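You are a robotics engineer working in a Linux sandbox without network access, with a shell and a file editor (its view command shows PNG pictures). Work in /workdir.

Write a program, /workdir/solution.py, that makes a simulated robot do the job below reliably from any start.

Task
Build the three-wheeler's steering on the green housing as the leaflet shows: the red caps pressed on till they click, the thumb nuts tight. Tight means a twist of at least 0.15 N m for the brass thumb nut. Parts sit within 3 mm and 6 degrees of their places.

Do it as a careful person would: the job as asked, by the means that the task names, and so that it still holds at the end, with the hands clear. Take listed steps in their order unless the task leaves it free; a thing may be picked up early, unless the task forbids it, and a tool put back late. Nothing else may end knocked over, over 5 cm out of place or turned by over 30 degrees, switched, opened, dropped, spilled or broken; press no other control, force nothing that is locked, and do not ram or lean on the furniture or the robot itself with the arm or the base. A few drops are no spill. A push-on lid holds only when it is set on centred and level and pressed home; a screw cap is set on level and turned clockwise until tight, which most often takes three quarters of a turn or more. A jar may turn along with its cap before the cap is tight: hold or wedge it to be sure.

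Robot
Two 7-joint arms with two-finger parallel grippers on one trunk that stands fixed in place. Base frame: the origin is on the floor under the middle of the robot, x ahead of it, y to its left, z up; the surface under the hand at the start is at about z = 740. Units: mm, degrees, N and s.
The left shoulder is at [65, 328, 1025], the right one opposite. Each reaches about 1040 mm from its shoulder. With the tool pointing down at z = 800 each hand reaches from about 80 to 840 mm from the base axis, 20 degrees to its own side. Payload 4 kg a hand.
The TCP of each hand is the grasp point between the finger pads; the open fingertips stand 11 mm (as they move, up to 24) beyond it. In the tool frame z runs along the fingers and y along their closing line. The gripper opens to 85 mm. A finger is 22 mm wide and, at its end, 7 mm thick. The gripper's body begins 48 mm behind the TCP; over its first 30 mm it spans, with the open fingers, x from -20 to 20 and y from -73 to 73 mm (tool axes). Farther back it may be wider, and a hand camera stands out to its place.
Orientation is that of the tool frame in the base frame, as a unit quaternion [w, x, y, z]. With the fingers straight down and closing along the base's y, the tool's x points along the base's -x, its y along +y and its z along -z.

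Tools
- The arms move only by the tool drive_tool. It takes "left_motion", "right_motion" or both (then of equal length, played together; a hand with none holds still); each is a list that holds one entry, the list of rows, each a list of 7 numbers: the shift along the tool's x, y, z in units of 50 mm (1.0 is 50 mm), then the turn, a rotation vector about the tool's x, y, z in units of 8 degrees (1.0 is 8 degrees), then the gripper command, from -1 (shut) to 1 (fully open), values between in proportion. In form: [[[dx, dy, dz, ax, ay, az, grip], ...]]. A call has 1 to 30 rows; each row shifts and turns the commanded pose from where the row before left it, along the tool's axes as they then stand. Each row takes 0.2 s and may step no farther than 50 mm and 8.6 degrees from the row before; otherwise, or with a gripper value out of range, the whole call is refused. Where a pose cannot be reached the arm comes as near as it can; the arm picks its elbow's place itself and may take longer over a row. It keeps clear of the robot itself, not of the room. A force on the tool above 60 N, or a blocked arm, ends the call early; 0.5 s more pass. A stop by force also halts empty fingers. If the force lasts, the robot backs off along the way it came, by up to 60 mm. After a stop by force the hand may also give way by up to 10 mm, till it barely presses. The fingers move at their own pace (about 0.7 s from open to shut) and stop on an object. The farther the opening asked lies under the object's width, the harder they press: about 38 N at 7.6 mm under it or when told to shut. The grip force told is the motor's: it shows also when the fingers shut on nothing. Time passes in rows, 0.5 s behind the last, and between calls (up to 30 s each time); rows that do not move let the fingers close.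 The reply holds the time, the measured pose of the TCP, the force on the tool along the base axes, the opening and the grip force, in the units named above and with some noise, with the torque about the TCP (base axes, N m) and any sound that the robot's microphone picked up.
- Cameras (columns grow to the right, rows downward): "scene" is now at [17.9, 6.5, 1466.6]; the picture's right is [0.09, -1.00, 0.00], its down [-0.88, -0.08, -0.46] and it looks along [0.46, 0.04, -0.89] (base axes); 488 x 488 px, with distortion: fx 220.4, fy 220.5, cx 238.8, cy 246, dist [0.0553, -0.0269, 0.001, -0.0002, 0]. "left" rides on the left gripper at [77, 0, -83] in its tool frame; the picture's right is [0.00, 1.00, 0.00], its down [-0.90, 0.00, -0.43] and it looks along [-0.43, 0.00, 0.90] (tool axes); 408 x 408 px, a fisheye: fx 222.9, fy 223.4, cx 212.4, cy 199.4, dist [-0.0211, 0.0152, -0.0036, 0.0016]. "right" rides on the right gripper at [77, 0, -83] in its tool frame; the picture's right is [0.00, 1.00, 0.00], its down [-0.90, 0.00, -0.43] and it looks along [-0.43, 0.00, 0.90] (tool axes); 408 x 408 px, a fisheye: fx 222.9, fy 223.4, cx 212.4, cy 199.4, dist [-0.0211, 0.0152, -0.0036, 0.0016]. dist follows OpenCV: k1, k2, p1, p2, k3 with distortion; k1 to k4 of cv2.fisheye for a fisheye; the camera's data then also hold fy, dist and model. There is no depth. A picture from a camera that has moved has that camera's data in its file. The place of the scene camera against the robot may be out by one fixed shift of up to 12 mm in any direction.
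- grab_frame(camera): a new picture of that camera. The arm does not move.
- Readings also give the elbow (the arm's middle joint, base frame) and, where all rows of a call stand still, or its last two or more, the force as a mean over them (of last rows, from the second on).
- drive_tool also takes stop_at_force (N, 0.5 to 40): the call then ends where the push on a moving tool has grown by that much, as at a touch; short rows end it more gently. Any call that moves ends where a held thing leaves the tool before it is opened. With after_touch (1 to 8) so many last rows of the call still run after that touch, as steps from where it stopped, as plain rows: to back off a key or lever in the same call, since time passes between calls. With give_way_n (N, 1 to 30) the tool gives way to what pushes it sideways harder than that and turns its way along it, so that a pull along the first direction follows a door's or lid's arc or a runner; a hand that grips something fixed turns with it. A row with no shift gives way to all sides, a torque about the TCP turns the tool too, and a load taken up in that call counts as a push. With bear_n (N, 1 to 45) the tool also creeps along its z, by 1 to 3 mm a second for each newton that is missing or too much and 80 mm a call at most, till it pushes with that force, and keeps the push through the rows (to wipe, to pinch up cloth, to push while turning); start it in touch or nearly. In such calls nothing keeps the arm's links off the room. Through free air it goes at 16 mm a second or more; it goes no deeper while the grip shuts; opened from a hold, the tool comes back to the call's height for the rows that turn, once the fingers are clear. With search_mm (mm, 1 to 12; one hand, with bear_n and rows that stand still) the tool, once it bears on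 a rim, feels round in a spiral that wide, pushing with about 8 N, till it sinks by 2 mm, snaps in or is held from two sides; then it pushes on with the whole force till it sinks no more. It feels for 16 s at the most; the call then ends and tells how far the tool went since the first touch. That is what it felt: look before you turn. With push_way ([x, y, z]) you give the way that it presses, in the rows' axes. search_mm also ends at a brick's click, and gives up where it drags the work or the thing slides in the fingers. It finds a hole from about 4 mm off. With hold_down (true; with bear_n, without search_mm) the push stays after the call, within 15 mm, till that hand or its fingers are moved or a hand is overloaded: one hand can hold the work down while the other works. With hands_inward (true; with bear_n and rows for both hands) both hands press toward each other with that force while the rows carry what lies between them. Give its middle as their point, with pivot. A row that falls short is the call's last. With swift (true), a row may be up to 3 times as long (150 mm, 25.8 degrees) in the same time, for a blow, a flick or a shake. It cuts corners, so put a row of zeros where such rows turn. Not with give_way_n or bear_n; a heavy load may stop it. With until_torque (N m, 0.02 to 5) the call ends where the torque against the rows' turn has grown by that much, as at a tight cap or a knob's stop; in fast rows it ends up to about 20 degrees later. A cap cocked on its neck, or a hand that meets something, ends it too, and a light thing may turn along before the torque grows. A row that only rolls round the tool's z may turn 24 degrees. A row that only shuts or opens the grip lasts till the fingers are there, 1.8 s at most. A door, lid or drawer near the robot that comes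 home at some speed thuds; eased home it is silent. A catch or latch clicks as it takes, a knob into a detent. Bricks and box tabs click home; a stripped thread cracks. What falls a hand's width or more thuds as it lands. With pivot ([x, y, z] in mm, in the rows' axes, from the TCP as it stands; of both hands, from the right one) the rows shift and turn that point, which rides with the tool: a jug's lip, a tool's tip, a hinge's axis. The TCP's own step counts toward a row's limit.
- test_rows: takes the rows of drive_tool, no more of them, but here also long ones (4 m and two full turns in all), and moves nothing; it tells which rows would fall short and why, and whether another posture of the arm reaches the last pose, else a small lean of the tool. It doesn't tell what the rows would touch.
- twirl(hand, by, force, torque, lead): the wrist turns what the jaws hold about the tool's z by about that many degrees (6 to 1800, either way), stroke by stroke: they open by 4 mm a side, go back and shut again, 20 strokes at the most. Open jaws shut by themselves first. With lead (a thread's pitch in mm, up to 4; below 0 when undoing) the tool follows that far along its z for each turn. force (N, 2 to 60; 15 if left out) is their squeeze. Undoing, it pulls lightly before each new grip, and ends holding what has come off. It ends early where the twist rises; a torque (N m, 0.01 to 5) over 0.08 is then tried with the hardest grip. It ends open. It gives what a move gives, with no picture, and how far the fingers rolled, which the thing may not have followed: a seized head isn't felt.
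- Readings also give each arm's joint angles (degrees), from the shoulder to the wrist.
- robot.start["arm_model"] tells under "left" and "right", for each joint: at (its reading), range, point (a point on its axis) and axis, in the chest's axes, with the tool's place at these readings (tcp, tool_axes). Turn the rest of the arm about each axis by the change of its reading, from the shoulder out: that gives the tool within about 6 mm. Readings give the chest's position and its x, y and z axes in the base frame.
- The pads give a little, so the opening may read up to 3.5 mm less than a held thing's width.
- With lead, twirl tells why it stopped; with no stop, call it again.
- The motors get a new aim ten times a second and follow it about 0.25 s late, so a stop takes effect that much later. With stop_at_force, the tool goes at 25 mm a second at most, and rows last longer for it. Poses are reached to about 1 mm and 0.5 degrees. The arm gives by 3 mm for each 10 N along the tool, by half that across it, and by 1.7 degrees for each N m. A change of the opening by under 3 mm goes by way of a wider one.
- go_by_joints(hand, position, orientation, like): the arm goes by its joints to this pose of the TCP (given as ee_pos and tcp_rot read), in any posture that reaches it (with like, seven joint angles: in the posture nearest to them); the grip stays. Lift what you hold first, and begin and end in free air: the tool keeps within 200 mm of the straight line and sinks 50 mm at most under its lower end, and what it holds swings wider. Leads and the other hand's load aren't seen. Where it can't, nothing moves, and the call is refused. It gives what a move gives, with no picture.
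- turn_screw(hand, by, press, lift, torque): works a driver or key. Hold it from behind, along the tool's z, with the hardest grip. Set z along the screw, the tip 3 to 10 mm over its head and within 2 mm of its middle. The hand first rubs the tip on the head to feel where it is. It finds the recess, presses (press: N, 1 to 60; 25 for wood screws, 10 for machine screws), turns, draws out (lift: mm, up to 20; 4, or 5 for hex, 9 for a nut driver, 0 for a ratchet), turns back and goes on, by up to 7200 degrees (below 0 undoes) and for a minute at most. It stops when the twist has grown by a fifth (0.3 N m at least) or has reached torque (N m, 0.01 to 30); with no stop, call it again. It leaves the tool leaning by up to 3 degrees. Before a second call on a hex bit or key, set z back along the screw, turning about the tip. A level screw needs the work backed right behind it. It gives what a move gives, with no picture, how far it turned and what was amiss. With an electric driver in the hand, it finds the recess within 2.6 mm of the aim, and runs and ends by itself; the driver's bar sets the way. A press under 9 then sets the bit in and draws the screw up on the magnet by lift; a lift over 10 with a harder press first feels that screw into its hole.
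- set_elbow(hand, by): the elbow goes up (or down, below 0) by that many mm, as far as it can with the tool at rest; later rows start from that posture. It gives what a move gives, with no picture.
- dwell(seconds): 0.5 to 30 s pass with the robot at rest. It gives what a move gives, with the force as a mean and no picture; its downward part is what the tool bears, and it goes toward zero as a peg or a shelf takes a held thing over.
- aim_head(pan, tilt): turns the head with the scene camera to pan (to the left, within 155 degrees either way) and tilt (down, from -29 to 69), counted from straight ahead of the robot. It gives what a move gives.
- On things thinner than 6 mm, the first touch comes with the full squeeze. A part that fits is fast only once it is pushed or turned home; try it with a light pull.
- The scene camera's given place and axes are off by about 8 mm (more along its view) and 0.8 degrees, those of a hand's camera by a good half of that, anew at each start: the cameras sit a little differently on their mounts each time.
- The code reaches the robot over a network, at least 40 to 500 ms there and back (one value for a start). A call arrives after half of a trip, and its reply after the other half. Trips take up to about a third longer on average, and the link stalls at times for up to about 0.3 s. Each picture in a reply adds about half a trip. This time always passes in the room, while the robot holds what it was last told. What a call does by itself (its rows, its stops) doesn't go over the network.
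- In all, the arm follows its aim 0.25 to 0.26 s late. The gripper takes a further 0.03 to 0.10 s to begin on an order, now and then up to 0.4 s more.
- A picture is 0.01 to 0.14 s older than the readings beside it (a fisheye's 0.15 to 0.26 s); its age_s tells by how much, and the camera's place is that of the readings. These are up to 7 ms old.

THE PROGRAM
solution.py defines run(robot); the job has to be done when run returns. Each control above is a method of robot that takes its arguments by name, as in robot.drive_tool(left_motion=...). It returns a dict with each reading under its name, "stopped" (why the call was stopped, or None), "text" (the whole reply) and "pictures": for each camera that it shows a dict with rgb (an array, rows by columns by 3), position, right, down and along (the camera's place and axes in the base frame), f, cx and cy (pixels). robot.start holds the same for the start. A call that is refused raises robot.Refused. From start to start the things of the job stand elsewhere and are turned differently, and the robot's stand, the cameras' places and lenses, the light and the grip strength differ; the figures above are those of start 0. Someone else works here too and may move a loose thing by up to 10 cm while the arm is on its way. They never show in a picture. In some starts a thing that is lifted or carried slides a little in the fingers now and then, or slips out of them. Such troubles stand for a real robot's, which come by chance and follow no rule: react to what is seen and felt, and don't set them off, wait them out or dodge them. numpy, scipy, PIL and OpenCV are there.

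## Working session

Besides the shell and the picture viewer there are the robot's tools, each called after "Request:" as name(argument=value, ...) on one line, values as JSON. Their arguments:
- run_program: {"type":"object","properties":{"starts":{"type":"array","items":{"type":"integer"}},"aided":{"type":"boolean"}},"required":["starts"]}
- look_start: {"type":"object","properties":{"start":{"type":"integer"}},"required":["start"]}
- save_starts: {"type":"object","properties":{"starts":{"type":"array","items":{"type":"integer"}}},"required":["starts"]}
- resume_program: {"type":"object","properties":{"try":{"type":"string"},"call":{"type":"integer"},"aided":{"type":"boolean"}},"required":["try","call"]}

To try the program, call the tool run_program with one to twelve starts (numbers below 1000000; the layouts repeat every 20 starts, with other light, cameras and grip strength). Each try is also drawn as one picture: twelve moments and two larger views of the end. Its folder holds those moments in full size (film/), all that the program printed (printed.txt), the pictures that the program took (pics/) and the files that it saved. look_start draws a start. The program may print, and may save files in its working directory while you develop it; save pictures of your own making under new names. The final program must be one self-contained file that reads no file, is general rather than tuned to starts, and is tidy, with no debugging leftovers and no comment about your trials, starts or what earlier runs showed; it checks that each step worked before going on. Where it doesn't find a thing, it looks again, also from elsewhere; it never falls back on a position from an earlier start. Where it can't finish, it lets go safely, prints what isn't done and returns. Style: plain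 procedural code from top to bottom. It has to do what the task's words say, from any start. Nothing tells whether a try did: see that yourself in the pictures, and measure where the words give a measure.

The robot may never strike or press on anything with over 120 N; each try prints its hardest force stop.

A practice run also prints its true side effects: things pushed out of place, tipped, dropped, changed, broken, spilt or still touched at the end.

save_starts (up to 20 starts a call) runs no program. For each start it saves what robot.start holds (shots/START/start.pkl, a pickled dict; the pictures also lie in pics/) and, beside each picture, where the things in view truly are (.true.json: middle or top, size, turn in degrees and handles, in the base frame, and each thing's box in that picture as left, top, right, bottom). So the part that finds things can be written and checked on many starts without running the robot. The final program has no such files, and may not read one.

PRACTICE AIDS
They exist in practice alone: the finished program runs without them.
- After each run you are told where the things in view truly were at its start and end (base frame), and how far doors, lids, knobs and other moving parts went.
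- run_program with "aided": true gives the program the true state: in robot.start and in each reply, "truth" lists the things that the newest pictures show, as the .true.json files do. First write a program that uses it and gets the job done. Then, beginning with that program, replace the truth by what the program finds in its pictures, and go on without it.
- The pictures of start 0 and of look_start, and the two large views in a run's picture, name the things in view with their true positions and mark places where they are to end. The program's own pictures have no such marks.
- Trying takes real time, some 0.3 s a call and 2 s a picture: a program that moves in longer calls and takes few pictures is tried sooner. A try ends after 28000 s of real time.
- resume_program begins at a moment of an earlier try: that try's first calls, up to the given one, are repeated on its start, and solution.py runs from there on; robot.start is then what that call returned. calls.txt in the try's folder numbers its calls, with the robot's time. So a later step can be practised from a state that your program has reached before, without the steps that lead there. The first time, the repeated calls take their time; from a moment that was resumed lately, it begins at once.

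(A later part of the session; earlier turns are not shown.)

```bash
cd /workdir && cat src/p7_handle.py src/p8_job.py
```

```text
# ---------------------------------------------------------------- picking and putting down

IN_HAND = np.array([0.8, 0.5, 0.25, 0.5, 1.5, 0.7])
SLID = np.array([0.35, 0.5, 4, 0.7, 4, 1])
SEATED = np.array([2, 2, 1.5, 3, 3, 6])


def carried(part, arm):
    """Bring the held part's pose up to date with the hand, and give it."""
    part.pose = tool_pose(arm) @ part.hold
    return part.pose


def right_wheel(part, move):
    """Close the fingers that straddle a leaning wheel, moving the hand so that the wheel's foot can stay put."""
    arm, count = move.arm, int((move.begun.width - 18) / 3.4)
    feet = [min(apply(pose, part.looks[0][1].points), key=lambda point: point[2]) for pose in (move.pose, carried(part, arm))]
    path = [shifted(arm.aim, share * (feet[0] - feet[1])) for share in np.linspace(0, 1, count)]
    drive(arm, path, openings=np.linspace(move.begun.width - 3, 18, count).tolist())


def pick(part, move):
    """Close the fingers on the part, a little deeper after a miss; False if it has moved or is not gripped as planned."""
    arm, width = move.arm, move.begun.width
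    tool = move.pose @ move.begun.pose
    arm.opening = opening = min(width + hand_room(tool, width, surroundings(part))[0], 85)
    if not travel(arm, backed(tool, APPROACH)):
        note("no travel")  #D
        return False
    found = fit([take_view(arm)], part.looks, part.pose, screens(part), [2, 2, 0, 0, 0, 2])
    change = found.pose[:3, 3] - part.pose[:3, 3]
    note("recheck", found.share, found.evidence, change)  #D
    if (found.evidence < -3 and found.share < 0.28) or np.linalg.norm(change) > 4:
        return False
    deeper = 1.2 * (part.misses % 3)
    tool = shifted(tool, change / 2 - deeper * Z)
    settle(arm, backed(tool, APPROACH - 6), 0.8)
    if feel(arm, (APPROACH - 6) * tool[:3, 2]) or distance(tool_pose(arm), tool) < 3:
        settle(arm, tool)
        off = apply(inverse(tool_pose(arm)), tool[:3, 3] + deeper * Z)
        part.hold = shifted(inverse(move.grasp.pose), off * [1, 0, 1])
        if move.begun is not move.grasp:
            right_wheel(part, move)
        set_fingers(arm, 0)
    note("gripped", opening_of(arm), width, apply(inverse(arm.aim), tool_pose(arm)[:3, 3]))  #D
    if holding(arm) and abs(opening_of(arm) - move.grasp.width) < 3.5:
        part.misses = 0
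        return True
    part.pose, part.misses = move.pose, part.misses + 1
    let_go(arm, opening)
    return False


def let_go(arm, opening):
    set_fingers(arm, opening)
    drive(arm, [backed(arm.aim, 25), within_reach(arm, backed(arm.aim, APPROACH))], 5, stop_at_force=15)


def lift(part, arm):
    """Raise the gripped part clear of where it lay, first drawing it out from under any overhang."""
    pose, things = carried(part, arm), surroundings(part)
    starts = [45 * (gap(part.solid, pose, *thing) < 1) for thing in things]
    ways = [np.zeros(3)] + [turn(Z, a) @ X * far for far in (10, 20, 35, 55) for a in range(180, 540, 30)]
    load = [(part.solid, shifted(pose, 3 * Z))] + [(solid, shifted(arm.aim, 3 * Z)) for solid in hand_solids(opening_of(arm))]
    for way in ways:
        if (all(gap(part.solid, shifted(pose, way + z * Z), *thing, 130 * Z) > 0.9 for z, thing in zip(starts, things))
                and all(gap(*one, *thing, way) > min(gap(*one, *thing), 1) - 0.5 for one in load for thing in things)):
            if way.any():
                note("draw out", way)  #D
                feel(arm, 3 * Z, 12)
                feel(arm, way, 12)
            break
    on_pin = gap(part.solid, pose, FITTINGS, state.housing) < 0
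    feel(arm, (max(part.entry + 4, 25) if on_pin else 25) * Z, 15, 5)
    return holding(arm)


def push(part):
    """Push a part that cannot be gripped toward open ground with the shut fingers; False if that cannot be done."""
    move = search(part, try_push, slides(part))
    if move:
        note("PUSH:", move.option[1:], move.stroke, move.tool[:3, 2], move.choice, move.room)  #D
        move.arm.opening = 1.0
        if travel(move.arm, backed(move.tool, APPROACH)):
            settle(move.arm, backed(move.tool, APPROACH - 6))
            if feel(move.arm, (APPROACH - 6) * move.tool[:3, 2]) or distance(tool_pose(move.arm), move.tool) < 3:
                feel(move.arm, move.stroke, 4, 2)
            let_go(move.arm, 1)
    return bool(move)


def measure_hold(part, view):
    """Fit the part's pose in the fingers, where it may have slid down or turned; False if it is not there."""
    expected, things, closing = view.tool @ part.hold, screens(part), view.tool[:3, 1]
    level = unit(np.cross(closing, Z))
    axes = np.array([level, closing, np.cross(level, closing)]).T
    scale = 3 if is_large(part) else 1
    found = fit([view], part.looks, expected, things, scale * IN_HAND, (4, 3, 2, 2), axes)
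    guesses = [shifted(expected, -down * axes[:, 2]) for down in (0, 3, 7)]
    if part.name == "knuckle":
        wheel = fit([view], part.looks[:1], expected, things, scale * SLID, (16, 12, 8, 4), axes)
        guesses += sorted((rolled(part, wheel.pose, roll) for roll in range(0, 360, 10)),
                          key=lambda pose: -body_match(part, [view], pose, things))[:4]
    slid = max((fit([view], part.looks, guess, things, scale * SLID, (4 * scale, 4, 3, 2, 2), axes) for guess in guesses),
               key=by_evidence)
    note("hold", found.share, found.evidence, delta(view.tool, expected, found.pose), "slid", slid.share, slid.evidence, delta(view.tool, expected, slid.pose))  #D
    sunk = expected[2, 3] - slid.pose[2, 3] > 1.7 and angle(expected, slid.pose) < 60
    nearer = angle(expected, slid.pose) < angle(expected, found.pose) - 3
    if slid.share > found.share + (0 if nearer else 0.15 if not sunk else 0.07 if is_large(part) else -0.05):
        found = slid
    if found.share > 0.4:
        part.hold = inverse(view.tool) @ found.pose
    part.pose = view.tool @ part.hold
    mark(view, part)  #D
    return found.share > 0.15 or found.evidence > -2


def put_down(part, arm, move):
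    """Put the held part down as the move has it, or else just as it hangs, on the nearest free spot in reach.

    A way of standing is liked less each time that it is used, so that no move is made over and over.
    """
    pose, middle = carried(part, arm), middle_of(part)
    spots = sorted(free_spots(part), key=lambda spot: np.linalg.norm(spot - middle))
    rests = [move.rest @ move.turn] if move else []
    if move:
        part.stands = [(up, risk + (unit(up) @ move.rest[2, :3] > 0.999)) for up, risk in part.stands]
    rests += [shifted(pose, spot - [*middle[:2], lowest(part, pose)]) for spot in spots]
    tools = [shifted(rest @ inverse(part.hold), 25 * Z) for rest in rests]
    for tool in [tool for tool in tools if np.isfinite(strain(arm, tool))][:2]:
        if not holding(arm) or travel(arm, tool, part):
            break
    if holding(arm):
        set_down(part, arm)


def set_down(part, arm):
    """Lower the held part until it rests on whatever is under it, and let go."""
    for _ in range(3):
        height = lowest(part, carried(part, arm)) - TABLE_Z
        feel(arm, -(height + 6) * Z, 3, 2)
        if clearance(part.solid, carried(part, arm), surroundings(part)) < 12:
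            break
    note("set down", part.pose[:3, 3], clearance(part.solid, part.pose, surroundings(part)))  #D
    let_go(arm, opening_of(arm) + max(hand_room(shifted(arm.aim, Z), opening_of(arm), surroundings(part))[0], 5))


# ---------------------------------------------------------------- fitting parts

def move_housing(pose):
    for part in state.parts:
        if part.fitted:
            part.pose = pose @ inverse(state.housing) @ part.pose
    state.housing = pose


def track_housing(views):
    """The housing has some play in its cradle: measure it anew, more freely if it seems shifted or tipped."""
    things = [(solid, pose) for solid, pose in screens() if solid is not DECK]
    found = fit(views, HOUSING_LOOKS, state.housing, things, [2, 2, 0, 0, 0, 1.5])
    for tip in (0, 0.5) if found.share < 0.75 else ():
        moved = fit(views, HOUSING_LOOKS, state.housing, things, [10, 10, tip, tip, tip, 5], (20, 14, 8, 4, 3, 2, 2))
        note("HOUSING:", found.share, moved.share, delta(np.eye(4), np.eye(4), moved.pose))  #D
        found = moved if moved.share > found.share + 0.12 else found
    note("housing", found.share, found.evidence, delta(np.eye(4), np.eye(4), found.pose))  #D
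    if found.share > 0.45:
        move_housing(found.pose)


def reseat_housing():
    """If the housing rides on its cradle's front stop, push it back with the fingertips until it drops in."""
    x, y, z = apply(state.housing, DECK.points[:, 0].min() * X)
    if z < 2.5:
        return
    note("RESEAT:", x, y, z)  #D
    arm = nearest_arm([x, y, z])
    arm.opening = 20.0
    tool = pose_of([x - 17, y, fingertip(20) - 1.5], turn(Y, 180))
    if travel(arm, backed(tool, 30)):
        settle(arm, backed(tool, 25))
        feel(arm, -25 * Z)
        feel(arm, (-80 - x) * X, 6, 1)
        feel(arm, -6 * X)
        let_go(arm, 20)
        move_housing(np.eye(4))
        track_housing([look(arm, (0, 0, 0), 210, -arm.side * heading, 55) for heading in (60, 150, 240)])


def track_knuckle(part, views):
    """Measure a fitted knuckle, which swings freely on its kingpin."""
    slack = [6, 1.5, 0.3, 1, 0.7, 8]
    found = fit(views, part.looks, part.pose, screens(part), slack, (8, 6, 4, 3, 2, 2))
    if found.share < 0.6:
        guesses = [state.housing @ part.goal @ pose_of(rotation=turn(Z, by)) for by in range(-40, 41, 8)]
        swung = best_fit(views, part.looks, guesses, screens(part), slack, (8, 4))
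        found = swung if swung.share > found.share + 0.1 else found
    note("knuckle", found.share, delta(np.eye(4), state.housing @ part.goal, found.pose))  #D
    if found.share > 0.45:
        part.pose = found.pose


def track_pins(views):
    """The tips of the fitted knuckles' pins."""
    tips = []
    for part in named("knuckle"):
        track_knuckle(part, views)
        pin = fit(views, part.looks[:0:-1], part.pose, screens(part), [0.7, 0.7, 0, 0, 0, 1], (2, 2))
        tips.append(apply(pin.pose, [-50, 0, 29]))
        note("pin", apply(inverse(state.housing) @ part.pose, [-50, 0, 29]), pin.share, pin.evidence, apply(inverse(state.housing), tips[-1]))  #D
    return tips


def track_rod(views):
    """Measure the fitted rod, which has some play along its length, and give its pose."""
    part = named("rod")[0]
    found = fit(views, part.looks, state.housing @ part.goal, screens(part), [0.3, 2, 0.2, 0, 0, 0.2], (4, 3, 2, 2))
    note("rod at", found.share, found.evidence, delta(np.eye(4), state.housing @ part.goal, found.pose))  #D
    if found.share > 0.45:
        part.pose = found.pose
    return part.pose


def aim_for(part, arm):
    """Measure the held part and its place in one picture, and give the pose it has to reach, if it is seen."""
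    carried(part, arm)
    view = take_view(arm)
    track_housing([view])
    if not measure_hold(part, view):
        return None
    goal = state.housing @ part.goal
    if part.name == "rod":
        state.pins = track_pins([view])
    if part.name == "cap":
        goal[:2, 3] = apply(track_rod([view]), part.goal[1, 3] * Y)[:2]
    return goal


def lower(part, arm, goal, start, force=4.0):
    """Line the part up `start` above the goal and lower it until it touches; gives the height left."""
    settle(arm, shifted(goal, start * Z) @ inverse(part.hold))
    feel(arm, -(start + 3) * Z, force, 1.5)
    note("lowered", delta(np.eye(4), goal, carried(part, arm)), state.reading[arm.name + "_ft_force"], state.reading["stopped"] is not None)  #D
    return carried(part, arm)[2, 3] - goal[2, 3]


def thread_rod(part, arm, goal):
    """Hook one eye over its pin, draw that knuckle along till the other eye meets its pin, and level the rod."""
    offsets = [apply(inverse(goal), tip)[1] - 68 * side for tip, side in zip(state.pins, SIDES)]
    first = int(abs(offsets[1]) > abs(offsets[0]))
    side = SIDES[first]
    along = unit((state.pins[0] - state.pins[1]) * [1, 1, 0])
    level = np.array([np.cross(along, Z), along, Z]).T
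    tilted = level @ turn(X, -4 * side)
    hooked = pose_of([*state.pins[first][:2], goal[2, 3] + part.entry - 2], tilted) @ pose_of(-68 * side * Y)
    if lower(part, arm, hooked, 5, 2.5) > 0.3:
        return False
    middle = state.pins[1 - first] + 68 * side * along
    settle(arm, pose_of([*middle[:2], goal[2, 3] + part.entry], tilted) @ inverse(part.hold))
    tool = pose_of([*middle[:2], goal[2, 3] + part.entry - 3], level) @ inverse(part.hold)
    drive(arm, [arm.aim @ inverse(tool_pose(arm)) @ tool], 0.6, stop_at_force=2.5)
    note("levelled", delta(np.eye(4), goal, carried(part, arm)), state.reading[arm.name + "_ft_force"], state.reading[arm.name + "_wrist_torque"], state.reading["stopped"] is not None)  #D
    return carried(part, arm)[2, 3] < goal[2, 3] + part.entry - 1


def seat(part, arm, goal):
    """Lower the held part into its place, feeling round for it where it catches; True if it went home."""
    if part.name == "rod" and not thread_rod(part, arm, goal):
        return False
    height = lower(part, arm, goal, part.entry + (-2.5 if part.name == "rod" else 2.5))
    if part.short + 1 < height < part.entry - 3:
        press(arm, 18 if part.name == "cap" else 8, height - part.short)
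    if carried(part, arm)[2, 3] - goal[2, 3] > part.short + 1.8 and not heard("snap"):
        press(arm, 15 if part.name == "cap" else 10, search_mm=3)
        note("searched", delta(np.eye(4), goal, carried(part, arm)))  #D
    x, y, height = carried(part, arm)[:3, 3] - goal[:3, 3] - part.short * Z
    if not holding(arm) or height > 5.5 or np.hypot(x, y) > (2.2 if part.name == "block" else 5):
        return False
    return heard("snap") or (height < 1.8 and part.name not in ("cap", "nut")) or caught(arm)


def caught(arm):
    """Whether the held part resists a small push to the side, as it does on a pin or in a slot."""
    start = arm.aim
    free = feel(arm, 4 * X, 4, 0.7)
    drive(arm, [start], 2)
    note("caught", not free)  #D
    return not free


def heard(sound):
    return any(sound in line for line in state.sounds)


def click_home(arm):
    """Press the cap until it is heard to click, but no harder once anything pops loose."""
    for force in (12, 22, 35):
        if not heard("snap") and not heard("pop"):
            press(arm, force)
    return heard("snap")


def tighten(part, arm):
    """Twirl the nut down its stud, gripped anew on the stud's axis, until it takes the full twist."""
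    stud = state.housing @ part.goal
    for _ in range(6):
        set_fingers(arm, 34)
        roll = stud[:3, :3].T @ arm.aim[:3, :3]
        settle(arm, stud @ pose_of((fingertip(24) - 0.5) * Z, up_turn(-roll[:, 2]) @ roll), 0.5)
        set_fingers(arm, 0)
        if abs(opening_of(arm) - 24) > 3:
            return False
        press(arm, 6)
        state.reading = state.robot.twirl(hand=arm.name, by=1080, force=20, torque=0.25, lead=1.0)
        arm.aim, arm.opening = tool_pose(arm), opening_of(arm)
        note("twirled", tool_pose(arm)[:3, 3] - stud[:3, 3], state.reading.get("fingers rolled"))  #D
        if "rose to the torque" in (state.reading["stopped"] or ""):
            return True
    return False


def insert(part, arm):
    """Bring the held part to its place, fix it there and let go; False if it would not go in."""
    above = shifted(state.housing @ part.goal, (part.entry + 14) * Z)
    state.sounds.clear()
    done = False
    if travel(arm, above @ inverse(part.hold), part):
        for attempt in range(5):
            goal = aim_for(part, arm)
            if goal is None:
                break
            goal = shifted(goal, turn(Z, 90 * attempt) @ X * 0.7 * (attempt > 0))
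            done = seat(part, arm, goal) and (part.name != "cap" or click_home(arm))
            if done or not holding(arm):
                break
            feel(arm, (above[2, 3] - carried(part, arm)[2, 3]) * Z, 20)
    if not done:
        return False
    done = part.name != "nut" or tighten(part, arm)
    width = opening_of(arm)
    let_go(arm, width + max(hand_room(shifted(arm.aim, Z), width, surroundings(part))[0], 4.5))
    part.pose, part.fast = goal, done and part.name in ("cap", "nut")
    for other in named("knuckle") if part.name == "rod" else ():
        other.pose = state.housing @ other.goal
    return done


def place_views(part, sides=((50, 55), (110, 75), (250, 60)), views=()):
    """Views of a part's place, with each camera's place corrected by the housing's outline."""
    arm = max(state.arms.values(), key=lambda one: distance(one.aim, one.home))
    place = (state.housing @ part.goal)[:3, 3]
    views = [*views, *(look(arm, place, 175, -arm.side * heading, pitch) for heading, pitch in sides)]
    track_housing(views)
    things = [(solid, pose) for solid, pose in screens() if solid is not DECK]
    for view in views:
        found = fit([view], HOUSING_LOOKS, state.housing, things, [1, 1, 0.5, 0.2, 0.2, 0.3], (3, 2, 2))
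        view.pose = state.housing @ inverse(found.pose) @ view.pose
        view.eye = view.pose[:3, 3]
    return views


def sits_right(part, views):
    """Whether these views of the part's place, or else two more, show it sitting there."""
    for margin in (0.8, 1):
        if margin == 1:
            views = place_views(part, ((180, 45), (90, 40)), views)
        goal = state.housing @ part.goal
        found = fit(views, part.looks, goal, screens(part), SEATED)
        part.pose = found.pose
        tilt = np.degrees(np.arccos(min(part.pose[2, 2], 1)))
        note("sits", found.share, found.evidence, delta(np.eye(4), goal, part.pose))  #D
        [mark(view, part) for view in views]  #D
        if found.share > 0.45 and distance(part.pose, goal) < 3 * margin and tilt < 6 * margin and angle(part.pose, goal) < 12:
            return part.name != "knuckle" or right_way_round(part, views)
    return False


def amiss(part, views, margin):
    """Whether these views show that a fitted part has left its place."""
    found = fit(views, part.looks, part.pose, screens(part), SEATED)
    return found.evidence < -12 or distance(found.pose, state.housing @ part.goal) > margin


def check_work(part, inserted):
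    """Check that a part just put in sits right, and that none fitted before has left its place."""
    views, earlier = place_views(part), [other for other in state.parts if other.fitted]
    part.fitted = inserted and sits_right(part, views)
    for other in earlier:
        if other.name == "knuckle" and not inserted:
            track_knuckle(other, views)
        if amiss(other, views, 6.5):
            other.fitted = not amiss(other, place_views(other), 4.5)
            note("DOUBT:", other.name, other.fitted)  #D


# ---------------------------------------------------------------- the job

COCKED = {"knuckle": 2.5, "plate": 0.6}
HELD_BY = {"block": "cap", "bush": "cap", "knuckle": "cap", "rod": "cap", "plate": "nut"}


def carry_out(part, move, aside=False):
    """Pick the part and take it where the move leads; True if it was fitted."""
    arm, grasp = move.arm, move.grasp
    note("MOVE", arm.name, grasp.width, grasp.kind, "cost", move.cost, "stand", round(angle(move.begun.pose, grasp.pose)), "tool", (move.pose @ grasp.pose)[:3, 2], "rest", None if move.rest is None else (move.rest[:3, 3], move.rest[2, :3]))  #D
    if not pick(part, move):
        return False
    if lift(part, arm) and not measure_hold(part, take_view(arm)):
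        note("UNSEEN:")  #D
        set_down(part, arm)
    elif holding(arm):
        cocked = grasp.kind == "makeshift" or opening_of(arm) > grasp.width + COCKED.get(part.name, 1.8)
        if cocked or distance(inverse(part.hold), grasp.pose) > 4 or angle(inverse(part.hold), grasp.pose) > 8:
            move = replan(part, arm, grasp, aside or cocked)
            note("REPLAN", cocked, move and (move.cost, move.rest is None))  #D
        if move and move.rest is None:
            part.hold = part.hold @ inverse(move.turn)
            if insert(part, arm):
                return True
            grasp.cost += 2
            move = holding(arm) and replan(part, arm, grasp, True)
    if holding(arm):
        put_down(part, arm, move)
    if arm.opening == 0:
        note("LOST")  #D
        carried(part, arm)
        let_go(arm, 30)
    return False


def loose_parts(but):
    return [part for part in state.parts if part is not but and part.pose is not None and not part.fitted]


def put_aside(part):
    """Move a loose part to free ground; False if no hand can get at it."""
    move = locate(part) and plan(part, aside=True)
    if move:
        carry_out(part, move, aside=True)
    return bool(move)


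def make_room(part):
    """Move the nearest loose part out of the way of one that no hand can get at; False if there is none to move."""
    others = sorted(loose_parts(part), key=lambda other: gap(other.solid, other.pose, part.solid, part.pose))[:2]
    return any(gap(other.solid, other.pose, part.solid, part.pose) < (80 if is_large(other) else 25) and put_aside(other)
               for other in others)


def clear_place(part):
    """Take a loose part away that lies where this one is to go."""
    for other in loose_parts(part):
        if gap(part.solid, state.housing @ part.goal, other.solid, other.pose, part.entry * Z) < 1:
            note("CLEAR:", other.name)  #D
            put_aside(other)


def is_fast(part):
    """Whether the part has been clicked or screwed on, or is held in its place by one that has."""
    return part.fast or any(other.fitted for other in named(HELD_BY.get(part.name)))


def attempt(part):
    """Find the part and make its next move; False if nothing could be tried."""
    note("=====", part.name, part.goal[1, 3])  #D
    reseat_housing()
    clear_place(part)
    if not locate(part):
        note("NOT FOUND")  #D
        return False
    compare(part)  #D
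    off = distance(part.pose, state.housing @ part.goal)
    if is_fast(part) and off < 10:
        part.fitted = off < 3
        return part.fitted
    move = plan(part)
    if not move:
        note("NO PLAN")  #D
        return make_room(part) or push(part)
    inserted = carry_out(part, move)
    if inserted or (move.rest is None and locate(part)):
        check_work(part, inserted)
        compare(part)  #D
    return True


def free_hands():
    """Set down whatever a hand still holds, and take both hands away."""
    for arm in sorted(state.arms.values(), key=lambda one: -distance(one.aim, one.home)):
        arm.aim = tool_pose(arm)
        if holding(arm):
            feel(arm, (TABLE_Z - arm.aim[2, 3]) * Z, 3, 2)
            let_go(arm, opening_of(arm) + 8)
        travel(arm, arm.home)


def build():
    """Work on the first part that is not yet fitted, until all are or one has had its share of tries."""
    while not all(part.fitted for part in state.parts):
        part = next(part for part in state.parts if not part.fitted)
        if not part.tries: checkpoint(part)  #D
        if len(part.tries) == 25 or part.tries.count(False) == 3:
            return
        try:
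            part.tries.append(attempt(part))
        except (state.robot.Refused, ValueError, cv2.error) as trouble:
            print("A step had to be broken off:", trouble)
            note("EXCEPTION", __import__("traceback").format_exc())  #D
            part.tries.append(True)
            free_hands()


def take_stock():
    """Find the housing, calibrate both hand cameras on it and note where all parts lie."""
    for arm in state.arms.values():
        set_posture(arm, arm.home)
    place = spot_housing()
    if place is None:
        return False
    state.cloth = [solid_of(box(-400, 400, -600, 600, TABLE_Z, 55))]
    views = []
    for arm in state.arms.values():
        set_board(arm, pose_of(place))
    for arm in state.arms.values():
        own = calibrate(arm) or calibrate(arm)
        note("board", arm.board[:3, 3], turn_vector(arm.board[:3, :3]), arm.lens, turn_vector(arm.lens_turn), arm.tint)  #D
        if not own:
            return False
        views += own
    state.cloth = spot_cloth(views)
    survey(state.parts, views)
    [compare(part) for part in state.parts]  #D
    return True


def run(robot):
    wake(robot)
    try:
        if take_stock():
            build()
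        else:
            print("The green housing was not found.")
        free_hands()
    except robot.Refused as refusal:
        print("The robot refused a move:", refusal)
    missing = [part.name for part in state.parts if not part.fitted]
    print("Not fitted: " + ", ".join(missing) if missing else "The steering is built.")
```

```bash
cd /workdir && cat dev/t_tail.py; ls runs | tail -20; cat dev/L.sh dev/ev.sh; cat dev/log.py
```

```text
def build():
    rng = np.random.default_rng(int(np.sum(state.robot.start['pictures']['scene']['rgb'])))
    part = state.parts[2]; count = 0
    for n in range(22):
        note("=====", part.name, n)
        if len(part.tries) > 12 or part.tries.count(False) == 3:
            note("TEST: gave up")
            if part is state.parts[1]: break
            part = state.parts[1]
        if not locate(part): note("NOT FOUND"); part.tries.append(False); continue
        compare(part)
        move = plan(part, True)
        if not move: note("NO PLAN"); part.tries.append(make_room(part) or push(part)); continue
        if move.grasp.kind == 'makeshift':
            note("TEST: fetch", move.room, move.choice); carry_out(part, move, True); part.tries.append(True); continue
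        note("TEST: free", len(part.tries)); part.tries = []; count += 1
        if count == 4: break
        arm = move.arm
        if not (pick(part, move) and lift(part, arm)): continue
        measure_hold(part, take_view(arm))
        x = rng.uniform(68, 86); best = []; things = surroundings(part)
        for _ in range(600):
            q = pose_of([x, arm.side * rng.uniform(45, 75), -32], turn(Z, rng.uniform(0, 360))) @ part.turns[rng.integers(8)]
            tool = q @ inverse(part.hold)
            if reach_costs(arm, tool) < 3 and least_room(tool, opening_of(arm), 9, things) > 1: best.append(q)
            if best: break
        put_down(part, arm, SimpleNamespace(rest=best[0], turn=np.eye(4)) if best else None)
        if not best: continue
        s = arm.side; y0 = best[0][1, 3] + s * 30; end = rng.uniform(-5, 25) * s + s * 16; ways = []
        things = surroundings(part)
        for lean, head, roll in product((45, 50, 55, 60), (70, 80, 90), (0, 90, 180, 270)):
            tool = backed(pose_of([x + 3, y0, -30], turn(Z, s * head) @ turn(Y, lean) @ turn(Z, roll) @ turn(Y, 180)), fingertip(2))
            tool = shifted(tool, (-38 - apply(tool, hand_solids(2)[0].points)[:, 2].min()) * Z)
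            far = 0
            while far < abs(y0 - end) and reach_costs(arm, shifted(tool, -s * far * Y)) < 5 and least_room(shifted(tool, -s * far * Y), 2, 0, things, -1) > -1: far += 3
            ways.append((far, tool))
        far, tool = max(ways, key=lambda w: w[0])
        note("TEST: shove", x, y0, end, far)
        if far:
            arm.opening = 1.0
            if travel(arm, backed(tool, APPROACH)):
                feel(arm, APPROACH * tool[:3, 2]); feel(arm, -s * far * Y, 4, 2)
                part.pose[1, 3] = apply(arm.aim, fingertip(2) * Z)[1] - 17 * s
                let_go(arm, 1)
027_start121
027_start122
027_start123
027_start126
027_start127
027_start132
027_start133
027_start134
027_start135
027_start136
027_start138
027_start139
028_start122
028_start123
028_start126
028_start127
028_start132
028_start133
028_start134
028_start136
L () 
{ 
    awk -v a=$2 -v b=$3 '{n=substr($2,2)+0} n>=a&&n<=b' runs/$1/log.txt | sed 's/  */ /g' | cut -d' ' -f3- | cut -c1-${4:-200}
}
#!/bin/bash
# unusual events of the runs
for d in /workdir/runs/$1; do echo "## ${d##*/} $(tail -1 $d/log.txt)"; python3 - $d/log.txt <<'PY'
import sys,re
cur=None; seen={}; 
for l in open(sys.argv[1]):
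    l=re.sub(' +',' ',l.strip()); w=l.split(' ',2); b=w[2]
    if b.startswith('====='):
        again=b==cur; cur=b
        if not again: continue
    elif not re.search(r'NO PLAN|NOT FOUND|LOST|REPLAN|TRAVEL|no travel|MISSING|examined.*False|^! (?!.*snap)(?!twirl.*rose to)|draw out|caught False|rest \(|[A-Z]{4,}:',b): continue
    k=(cur,b[:8]); seen[k]=seen.get(k,0)+1
    if seen[k]<=2: print(' ',w[1],(cur or '')[6:].replace('.00',''),'|','again' if b.startswith('==') else b[:170])
PY
done


# ---- development logging (not part of the final program)
import pickle, time, os, copy
np.set_printoptions(suppress=True, precision=1, linewidth=200)
DEV = SimpleNamespace(f=open('log.txt', 'w', buffering=1), calls=0, truth=[], views=[], marks=[], pics=0)
def fmt(a):
    if isinstance(a, (float, np.floating)): return f'{a:.2f}'
    if isinstance(a, tuple): return '(' + ' '.join(map(fmt, a)) + ')'
    return str(a)
def note(*a): print(f"{state.reading['time']:7.1f} #{DEV.calls}", *map(fmt, a), file=DEV.f)
def delta(frame, a, b): return np.r_[(b[:3, 3] - a[:3, 3]) @ frame[:3, :3], turn_vector(b[:3, :3] @ a[:3, :3].T) @ frame[:3, :3]]
def compare(part):
    if part.pose is None: return note('  ?', part.name, 'MISSING')
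    q = part.solid.points; c = apply(part.pose, (q.min(0) + q.max(0)) / 2); arm = nearest_arm(c)
    ts = [(apply(inverse(arm.board), t['centre']), t) for t in DEV.truth if part.name in t['name']]
    extra = ()
    if ts:
        tc, t = min(ts, key=lambda x: np.linalg.norm(x[0] - c)); extra = ('truth', tc, 'err', c - tc, 'tilt', t['tilt'], 'yaw', t['yaw'])
    note('  ?', part.name, c, 'tilt', round(np.degrees(np.arccos(np.clip(part.pose[2, 2], -1, 1)))), part.pose[2, :3], *extra)
def mark(view, part):
    if holding(view.arm):
        q = part.solid.points; c = apply(part.pose, (q.min(0) + q.max(0)) / 2)
        ts = [(apply(inverse(view.arm.board), t['centre']), t) for t in DEV.last if part.name in t['name']]
        if ts:
            tc, t = min(ts, key=lambda x: np.linalg.norm(x[0] - c))
            note('  intool', part.name, apply(inverse(view.tool), tc), 'err', (c - tc) @ view.tool[:3, :3], 'tilt', round(np.degrees(np.arccos(np.clip(part.pose[2, 2], -1, 1)))), t['tilt'])
    DEV.marks.append(dict(n=view.n, part=[p is part for p in state.parts].index(True), poses=[p.pose for p in state.parts], housing=state.housing))
def snapshot():
    return dict(arms=state.arms, cloth=state.cloth, housing=state.housing, parts=[(p.pose, p.fitted) for p in state.parts], calls=DEV.calls)
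def dump():
    pickle.dump(dict(snapshot(), views=DEV.views, marks=DEV.marks), open('data.pkl', 'wb'))
def checkpoint(part):
    k = [p is part for p in state.parts].index(True); note('checkpoint', k)
    pickle.dump(snapshot(), open(f'cp{k}.pkl', 'wb')); dump()
class Spy:
    def __init__(self, robot): self.r = robot; self.start = robot.start; self.Refused = robot.Refused
    def __getattr__(self, name):
        def call(**kw):
            DEV.calls += 1
            r = getattr(self.r, name)(**kw)
            if name == 'grab_frame':
                DEV.pics += 1
                new = [t for t in r.get('truth', []) if 'tilt' in t]
                for n in {t['name'] for t in new}:
                    mine = [t for t in new if t['name'] == n]; old = [t for t in DEV.truth if t['name'] == n]
                    old = [o for o in old if all(np.linalg.norm(np.subtract(o['centre'], t['centre'])) > 10 for t in mine)]
                    DEV.truth = [t for t in DEV.truth if t['name'] != n] + (mine + old)[:2]
                DEV.last = new
            else:
                heard = [l for l in r['text'].splitlines() if l.startswith('heard')]
                if heard or (r['stopped'] and 'as much as was asked' not in r['stopped'] and 'it sank and' not in r['stopped']): note('   !', name, heard, (r['stopped'] or '')[:90], r['left_ft_force'], r['right_ft_force'])
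            return r
        return call
_take_view = take_view
def take_view(arm):
    v = _take_view(arm); v.n = len(DEV.views)
    DEV.views.append(dict(side=arm.side, call=DEV.calls, pic=DEV.pics, truth=DEV.last, poses=[p.pose for p in state.parts], housing=state.housing, **{k: getattr(v, k) for k in ('axes', 'raw_tool', 'opening', 'focal', 'centre', 'dist')}))
    return v
_examine = examine
def examine(part, place, *a):
    ok = _examine(part, place, *a); note('examined', part.name, place, ok); return ok
_run = run
def run(robot):
    try: _run(Spy(robot))
    finally: dump(); note('END cpu', time.process_time())
```

```bash
cd /workdir && for d in runs/028_*; do echo "## $d"; grep -E "TEST|PUSH|NO PLAN|NOT FOUND|  \? block|fetch" $d/log.txt | sed 's/  */ /g' | cut -d' ' -f3- | cut -c1-150 | head -60; done 2>&1 | head -210; ls runs/028_start134 | head; head -5 runs/028_start134/calls.txt
```

```text
## runs/028_start122
#51 ? block [-111.9 87.4 -31.1] tilt 0 [-0. 0. 1.] truth [-111.9 88.2 -31.5] err [ 0. -0.7 0.4] tilt 0 yaw -66.00
#51 ? block [ -8.5 -316.6 -32.7] tilt 0 [-0. 0. 1.] truth [ -7.8 -316.9 -31.8] err [-0.7 0.3 -0.9] tilt 0 yaw -90.00
#57 ? block [ -8.2 -317.3 -32. ] tilt 0 [-0. -0. 1.] truth [ -7.8 -316.9 -31.8] err [-0.3 -0.4 -0.2] tilt 0 yaw -90.00
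#57 TEST: free 0
#71 TEST: shove 80.24 -99.19 -24.39 75
#84 ? block [ 77.7 -64.3 -32. ] tilt 0 [-0. -0. 1.] truth [ 78. -63.9 -31.8] err [-0.3 -0.4 -0.2] tilt 0 yaw 41.00
#84 TEST: free 0
#103 TEST: shove 82.77 91.87 36.31 57
#119 ? block [ 83.2 57.3 -32. ] tilt 0 [ 0. -0. 1.] truth [ 83. 56.9 -31.5] err [ 0.1 0.4 -0.5] tilt 0 yaw 32.00
#119 TEST: free 0
#131 TEST: shove 74.23 95.25 11.43 75
#145 ? block [ 73.4 58.4 -32. ] tilt 0 [ 0. -0. 1.] truth [ 74.1 58.9 -31.5] err [-0.7 -0.5 -0.5] tilt 0 yaw 2.00
#145 TEST: free 0
## runs/028_start123
#49 ? block [ 85.5 56.7 -31.6] tilt 0 [-0. -0. 1.] truth [ 85.7 56.9 -31.3] err [-0.2 -0.2 -0.4] tilt 0 yaw 32.00
#49 ? block [ 71.4 -63. -31.7] tilt 0 [0. 0. 1.] truth [ 71.6 -63.1 -31.3] err [-0.2 0.1 -0.4] tilt 0 yaw -99.00
#56 ? block [ 71.6 -63.1 -32. ] tilt 0 [0. 0. 1.] truth [ 71.6 -63.1 -31.3] err [ 0. -0. -0.7] tilt 0 yaw -99.00
#56 TEST: free 0
#70 TEST: shove 85.07 -90.12 -14.27 72
#84 ? block [ 84.7 -54.4 -32. ] tilt 0 [0. 0. 1.] truth [ 84.6 -54.1 -31.3] err [ 0.1 -0.3 -0.7] tilt 0 yaw 115.00
#84 TEST: free 0
#107 ? block [ 25.6 -167.4 -32. ] tilt 0 [0. 0. 1.] truth [ 25.6 -167. -31.9] err [ 0.1 -0.4 -0.1] tilt 0 yaw 113.00
#107 TEST: free 0
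#135 TEST: shove 85.94 102.95 21.66 30
#152 ? block [ 77.5 94.1 -32. ] tilt 0 [-0. 0. 1.] truth [ 77.7 94.9 -31.3] err [-0.3 -0.8 -0.7] tilt 180 yaw 24.00
#152 TEST: free 0
## runs/028_start126
#51 ? block [ 91.4 66.7 -31.8] tilt 0 [ 0. -0. 1.] truth [ 92.2 66.8 -31.7] err [-0.8 -0.1 -0. ] tilt 0 yaw -27.00
#51 ? block [ 89.6 -82.8 -32. ] tilt 0 [-0. -0. 1.] truth [ 90.1 -83.2 -31.7] err [-0.5 0.4 -0.3] tilt 0 yaw 6.00
#58 ? block [ 89.8 -83.1 -32. ] tilt 0 [-0. 0. 1.] truth [ 90.1 -83.2 -31.7] err [-0.3 0. -0.3] tilt 0 yaw 6.00
#58 TEST: free 0
#73 TEST: shove 69.29 88.84 21.15 15
#89 ? block [ 67.2 56.4 -25.5] tilt 40 [ 0. -0.6 0.8] truth [ 67.2 56.9 -25.7] err [ 0. -0.4 0.2] tilt 40 yaw -135.00
#89 TEST: free 0
#104 ? block [ 67.3 56.5 -25.4] tilt 40 [-0. -0.6 0.8] truth [ 67.2 56.9 -25.7] err [ 0.1 -0.4 0.3] tilt 40 yaw -135.00
#104 TEST: free 0
#121 TEST: shove 72.02 -95.38 -37.01 60
#147 ? block [123.1 13.2 -32. ] tilt 0 [0. 0. 1.] truth [123.2 13.8 -31.7] err [-0. -0.6 -0.3] tilt 0 yaw 91.00
#147 TEST: free 0
## runs/028_start127
#49 ? block [121.4 218.7 -34.2] tilt 0 [-0. -0. 1.] truth [121.5 218.7 -31.5] err [-0.1 0. -2.7] tilt 0 yaw 13.00
#49 ? block [ 50.4 -173.1 -33.1] tilt 0 [ 0. -0. 1.] truth [ 50.8 -173.1 -32. ] err [-0.5 -0. -1.1] tilt 0 yaw -45.00
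#55 ? block [ 50.9 -173.4 -32. ] tilt 0 [ 0. -0. 1.] truth [ 50.8 -173.1 -32. ] err [ 0. -0.3 -0. ] tilt 0 yaw -45.00
#55 TEST: free 0
#69 TEST: shove 77.09 -101.05 -11.98 81
#84 ? block [ 75.5 -63.5 -32. ] tilt 0 [0. 0. 1.] truth [ 75.9 -63.1 -32. ] err [-0.4 -0.4 -0. ] tilt 0 yaw -72.00
#84 TEST: free 0
#100 TEST: shove 69.03 -98.37 -33.77 66
#111 ? block [ 71. -56. -32.] tilt 0 [0. 0. 1.] truth [ 70.9 -55.1 -32. ] err [ 0.1 -0.9 -0. ] tilt 0 yaw -154.00
#111 TEST: free 0
#126 TEST: shove 75.74 103.34 38.58 66
#142 ? block [ 76.2 67.9 -32. ] tilt 0 [0. 0. 1.] truth [ 76.1 67.8 -31.5] err [ 0.1 0.1 -0.5] tilt 0 yaw -172.00
#142 TEST: free 0
## runs/028_start132
#49 ? block [-77.4 370.5 -32.3] tilt 0 [-0. 0. 1.] truth [-76.7 371.4 -31.5] err [-0.7 -0.8 -0.8] tilt 0 yaw 4.00
#49 ? block [ 91.4 -79.7 -31.8] tilt 0 [-0. -0. 1.] truth [ 92. -79.9 -31.3] err [-0.6 0.2 -0.5] tilt 0 yaw -179.00
#55 ? block [ 91.9 -80.3 -32. ] tilt 0 [ 0. -0. 1.] truth [ 92. -79.9 -31.3] err [-0.1 -0.4 -0.7] tilt 0 yaw -179.00
#55 TEST: free 0
#71 TEST: shove 71.09 -101.32 -30.65 72
#84 ? block [ 68.6 -65.5 -32. ] tilt 0 [0. 0. 1.] truth [ 69. -65. -31.3] err [-0.4 -0.6 -0.7] tilt 0 yaw -74.00
#84 TEST: free 0
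#104 TEST: shove 84.05 -97.74 -31.24 69
#117 ? block [ 83.1 -61.7 -32. ] tilt 0 [0. 0. 1.] truth [ 83. -60.9 -31.3] err [ 0.1 -0.7 -0.7] tilt 0 yaw -43.00
#117 TEST: free 0
#137 TEST: shove 76.20 -104.74 -15.65 84
#152 ? block [ 76.6 -64.6 -32. ] tilt 0 [ 0. -0. 1.] truth [ 77. -64. -31.3] err [-0.4 -0.7 -0.7] tilt 0 yaw -177.00
#152 TEST: free 0
## runs/028_start133
#49 ? block [ -25.5 -107.9 -31.4] tilt 0 [-0. 0. 1.] truth [ -25.5 -108.1 -32.2] err [-0. 0.2 0.8] tilt 0 yaw -83.00
#49 ? block [-134.9 -120.9 -44.5] tilt 0 [ 0. -0. 1.] truth [-134.5 -121.1 -44.2] err [-0.4 0.3 -0.3] tilt 0 yaw -120.00
#55 ? block [-134.7 -121.4 -44. ] tilt 0 [-0. -0. 1.] truth [-134.5 -121.1 -44.2] err [-0.2 -0.2 0.2] tilt 0 yaw -120.00
#55 TEST: free 0
#69 TEST: shove 75.55 -99.97 -33.09 69
#85 ? block [ 76.1 -62.3 -32. ] tilt 0 [-0. -0. 1.] truth [ 76.4 -62.5 -32.1] err [-0.4 0.2 0.1] tilt 0 yaw -94.00
#85 TEST: free 0
#102 TEST: shove 76.60 -93.87 -27.57 69
#116 ? block [ 76.3 -54.6 -32. ] tilt 0 [ 0. -0. 1.] truth [ 76.5 -54.5 -32.1] err [-0.2 -0.1 0.1] tilt 0 yaw -179.00
#116 fetch [(np.float64(2.7343883754453495), np.float64(2.5859752611998084))]
#116 TEST: fetch 2.59 [ 0.9 0.6 -1. -0.3 0. -0. 0.4 -0.2]
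#143 ? block [-174.9 -98.6 -44. ] tilt 0 [0. 0. 1.] truth [-174.5 -98.2 -44.2] err [-0.4 -0.5 0.2] tilt 0 yaw -90.00
#143 TEST: free 1
#161 TEST: shove 71.83 104.81 22.55 84
#175 ? block [ 69.2 66.2 -32. ] tilt 0 [-0. -0. 1.] truth [ 70. 66.5 -32.1] err [-0.8 -0.2 0.1] tilt 0 yaw -171.00
#175 TEST: free 0
## runs/028_start134
#52 ? block [-150.3 -70.1 -42.2] tilt 0 [-0. 0. 1.] truth [-150.9 -70.4 -43.8] err [0.6 0.3 1.6] tilt 0 yaw -8.00
#52 ? block [ 107.4 -388.4 -36.9] tilt 45 [0.3 0.6 0.7] truth [ 108.1 -388.4 -36.8] err [-0.8 0. -0.1] tilt 43 yaw -57.00
#58 ? block [ 107.9 -388.7 -35.8] tilt 43 [0.3 0.6 0.7] truth [ 108.1 -388.4 -36.8] err [-0.2 -0.3 1. ] tilt 43 yaw -57.00
#58 TEST: free 0
#74 TEST: shove 84.34 -102.80 -36.30 69
#87 ? block [ 83.6 -63.5 -32. ] tilt 0 [ 0. -0. 1.] truth [ 84.1 -63.4 -31.8] err [-0.5 -0.1 -0.2] tilt 0 yaw 73.00
#87 TEST: free 0
#104 TEST: shove 78.23 -92.65 -18.54 69
#118 ? block [ 78. -53.7 -32. ] tilt 0 [0. 0. 1.] truth [ 78.1 -53.4 -31.8] err [-0.1 -0.3 -0.2] tilt 0 yaw -81.00
#118 TEST: free 0
#134 TEST: shove 75.65 -85.63 -23.89 57
#145 ? block [ 64.5 -17.5 -30.6] tilt 6 [-0. -0.1 1. ] truth [ 65.1 -17.4 -31.8] err [-0.6 -0.1 1.2] tilt 0 yaw -70.00
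#145 fetch [(np.float64(18.990875139209578), np.float64(-0.3762391787937389))]
#145 fetch [(np.float64(20.08000251374231), np.float64(-0.801451685332168))]
#145 NO PLAN
#191 ? block [ 64.7 -17.4 -32. ] tilt 0 [-0. 0. 1.] truth [ 65.1 -17.4 -31.8] err [-0.4 -0. -0.2] tilt 0 yaw -70.00
#191 fetch [(np.float64(19.633470793660756), np.float64(-0.6601077046399837))]
#191 fetch [(np.float64(19.399132391206365), np.float64(-0.488664339009226))]
#191 NO PLAN
#255 ? block [ 64.4 -16.8 -32. ] tilt 0 [0. 0. 1.] truth [ 65.1 -17.4 -31.8] err [-0.7 0.6 -0.2] tilt 0 yaw -70.00
#255 fetch [(np.float64(19.99222615402445), np.float64(-0.6815393751732941))]
#255 fetch [(np.float64(19.99772139545925), np.float64(-0.6431383264032391))]
#255 NO PLAN
#255 fetch [(np.float64(6.433796761685526), np.float64(0.6409264008225151))]
#255 PUSH: (14 0.04) [12.2 10.2 0. ] [-0. 0.7 -0.8] [ 0.5 -0.4 0.8 -0.6 -0.9 -1. 0.5 0.3] 0.64
#344 ? block [ 65.1 -12. -32. ] tilt 0 [ 0. -0. 1.] truth [ 65.1 -11.4 -31.8] err [ 0. -0.6 -0.2] tilt 0 yaw -72.00
#344 fetch [(np.float64(20.100394876319466), np.float64(-0.9925144414382174))]
#344 fetch [(np.float64(20.71707112241099), np.float64(-0.669685017864353))]
#344 NO PLAN
#344 fetch [(np.float64(22.39023078354392), np.float64(-1.3953696936358426))]
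#439 ? block [ 65.2 -12.2 -32. ] tilt 0 [ 0. -0. 1.] truth [ 65.1 -11.4 -31.8] err [ 0.1 -0.8 -0.2] tilt 0 yaw -72.00
#439 fetch [(np.float64(20.134363130436157), np.float64(-0.7817507380213797))]
#439 fetch [(np.float64(21.11079907984466), np.float64(-0.6532137221132288))]
#439 NO PLAN
#439 fetch [(np.float64(7.1412488318132965), np.float64(0.5278050559912764))]
#439 PUSH: (14 0.07) [12.1 10.2 0. ] [-0. 0.8 -0.6] [ 0.6 -0.5 0.8 -0.6 -0.8 -1. -0.3 -0.9] 0.53
#468 ? block [ 65.1 -11.8 -32. ] tilt 0 [ 0. -0. 1.] truth [ 65.1 -11.4 -31.8] err [ 0. -0.4 -0.2] tilt 0 yaw -72.00
#468 fetch [(np.float64(20.15298269017735), np.float64(-0.8573355023209146))]
#468 fetch [(np.float64(20.189325785030167), np.float64(-0.8405816138940878))]
#468 NO PLAN
#468 fetch [(np.float64(33.19273773873221), np.float64(-2.501320936005333))]
#491 ? block [ 65.2 -12.4 -32. ] tilt 0 [ 0. -0. 1.] truth [ 65.1 -11.4 -31.8] err [ 0.1 -1. -0.2] tilt 0 yaw -72.00
#491 fetch [(np.float64(19.086685903635104), np.float64(-0.6033243991429771))]
#491 TEST: fetch -0.60 [ 1. -1. 0.9 0.8 0.1 -0.1 -0.5 -1. ]
#522 ? block [ 16.9 -469.3 -44. ] tilt 0 [ 0. -0. 1.] truth [ 17.2 -469.4 -43.8] err [-0.2 0.1 -0.2] tilt 0 yaw -121.00
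#522 TEST: free 7
## runs/028_start136
#51 ? block [-144.6 148.5 -44.6] tilt 0 [ 0. -0. 1.] truth [-143.8 149.2 -43.2] err [-0.8 -0.8 -1.4] tilt 90 yaw 87.00
#51 ? block [ 65.3 -61.9 -31.6] tilt 0 [0. 0. 1.] truth [ 65.9 -62.2 -31.7] err [-0.6 0.3 0.1] tilt 0 yaw -165.00
#103 ? block [ 80.9 12.6 -32. ] tilt 0 [-0. -0. 1.] truth [ 80.8 12.5 -31.2] err [ 0.1 0.1 -0.8] tilt 0 yaw -141.00
#103 fetch [(np.float64(17.416452792924016), np.float64(0.3509371939241248))]
#103 TEST: fetch 0.35 [-0.9 1. -1. -0.3 -0.7 0.5 1. -1. ]
#132 ? block [ 29.3 277. -32. ] tilt 0 [0. 0. 1.] truth [ 29.6 276.7 -31.2] err [-0.3 0.3 -0.8] tilt 90 yaw -155.00
#132 TEST: free 1
#149 TEST: shove 81.79 101.07 18.45 0
#156 ? block [ 82.2 70.4 -32. ] tilt 0 [-0. -0. 1.] truth [ 81.9 70.5 -31.2] err [ 0.3 -0.1 -0.8] tilt 90 yaw 51.00
#156 TEST: free 0
#172 TEST: shove 79.56 102.87 16.25 0
#178 ? block [ 79.8 70.9 -32. ] tilt 0 [0. 0. 1.] truth [ 79.9 70.6 -31.2] err [-0.1 0.3 -0.8] tilt 90 yaw 83.00
#178 TEST: free 0
#191 TEST: shove 75.17 99.66 27.35 0
#197 ? block [ 75.6 68.3 -32. ] tilt 0 [-0. 0. 1.] truth [ 75.9 68.6 -31.2] err [-0.4 -0.3 -0.8] tilt 90 yaw 60.00
#197 TEST: free 0
calls.txt
data.pkl
film
film.png
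log.txt
pics
printed.txt
solution.py
1 11.1 s go_by_joints
2 21.5 s go_by_joints
3 22.8 s aim_head
4 23.0 s grab_frame
5 26.6 s drive_tool
```

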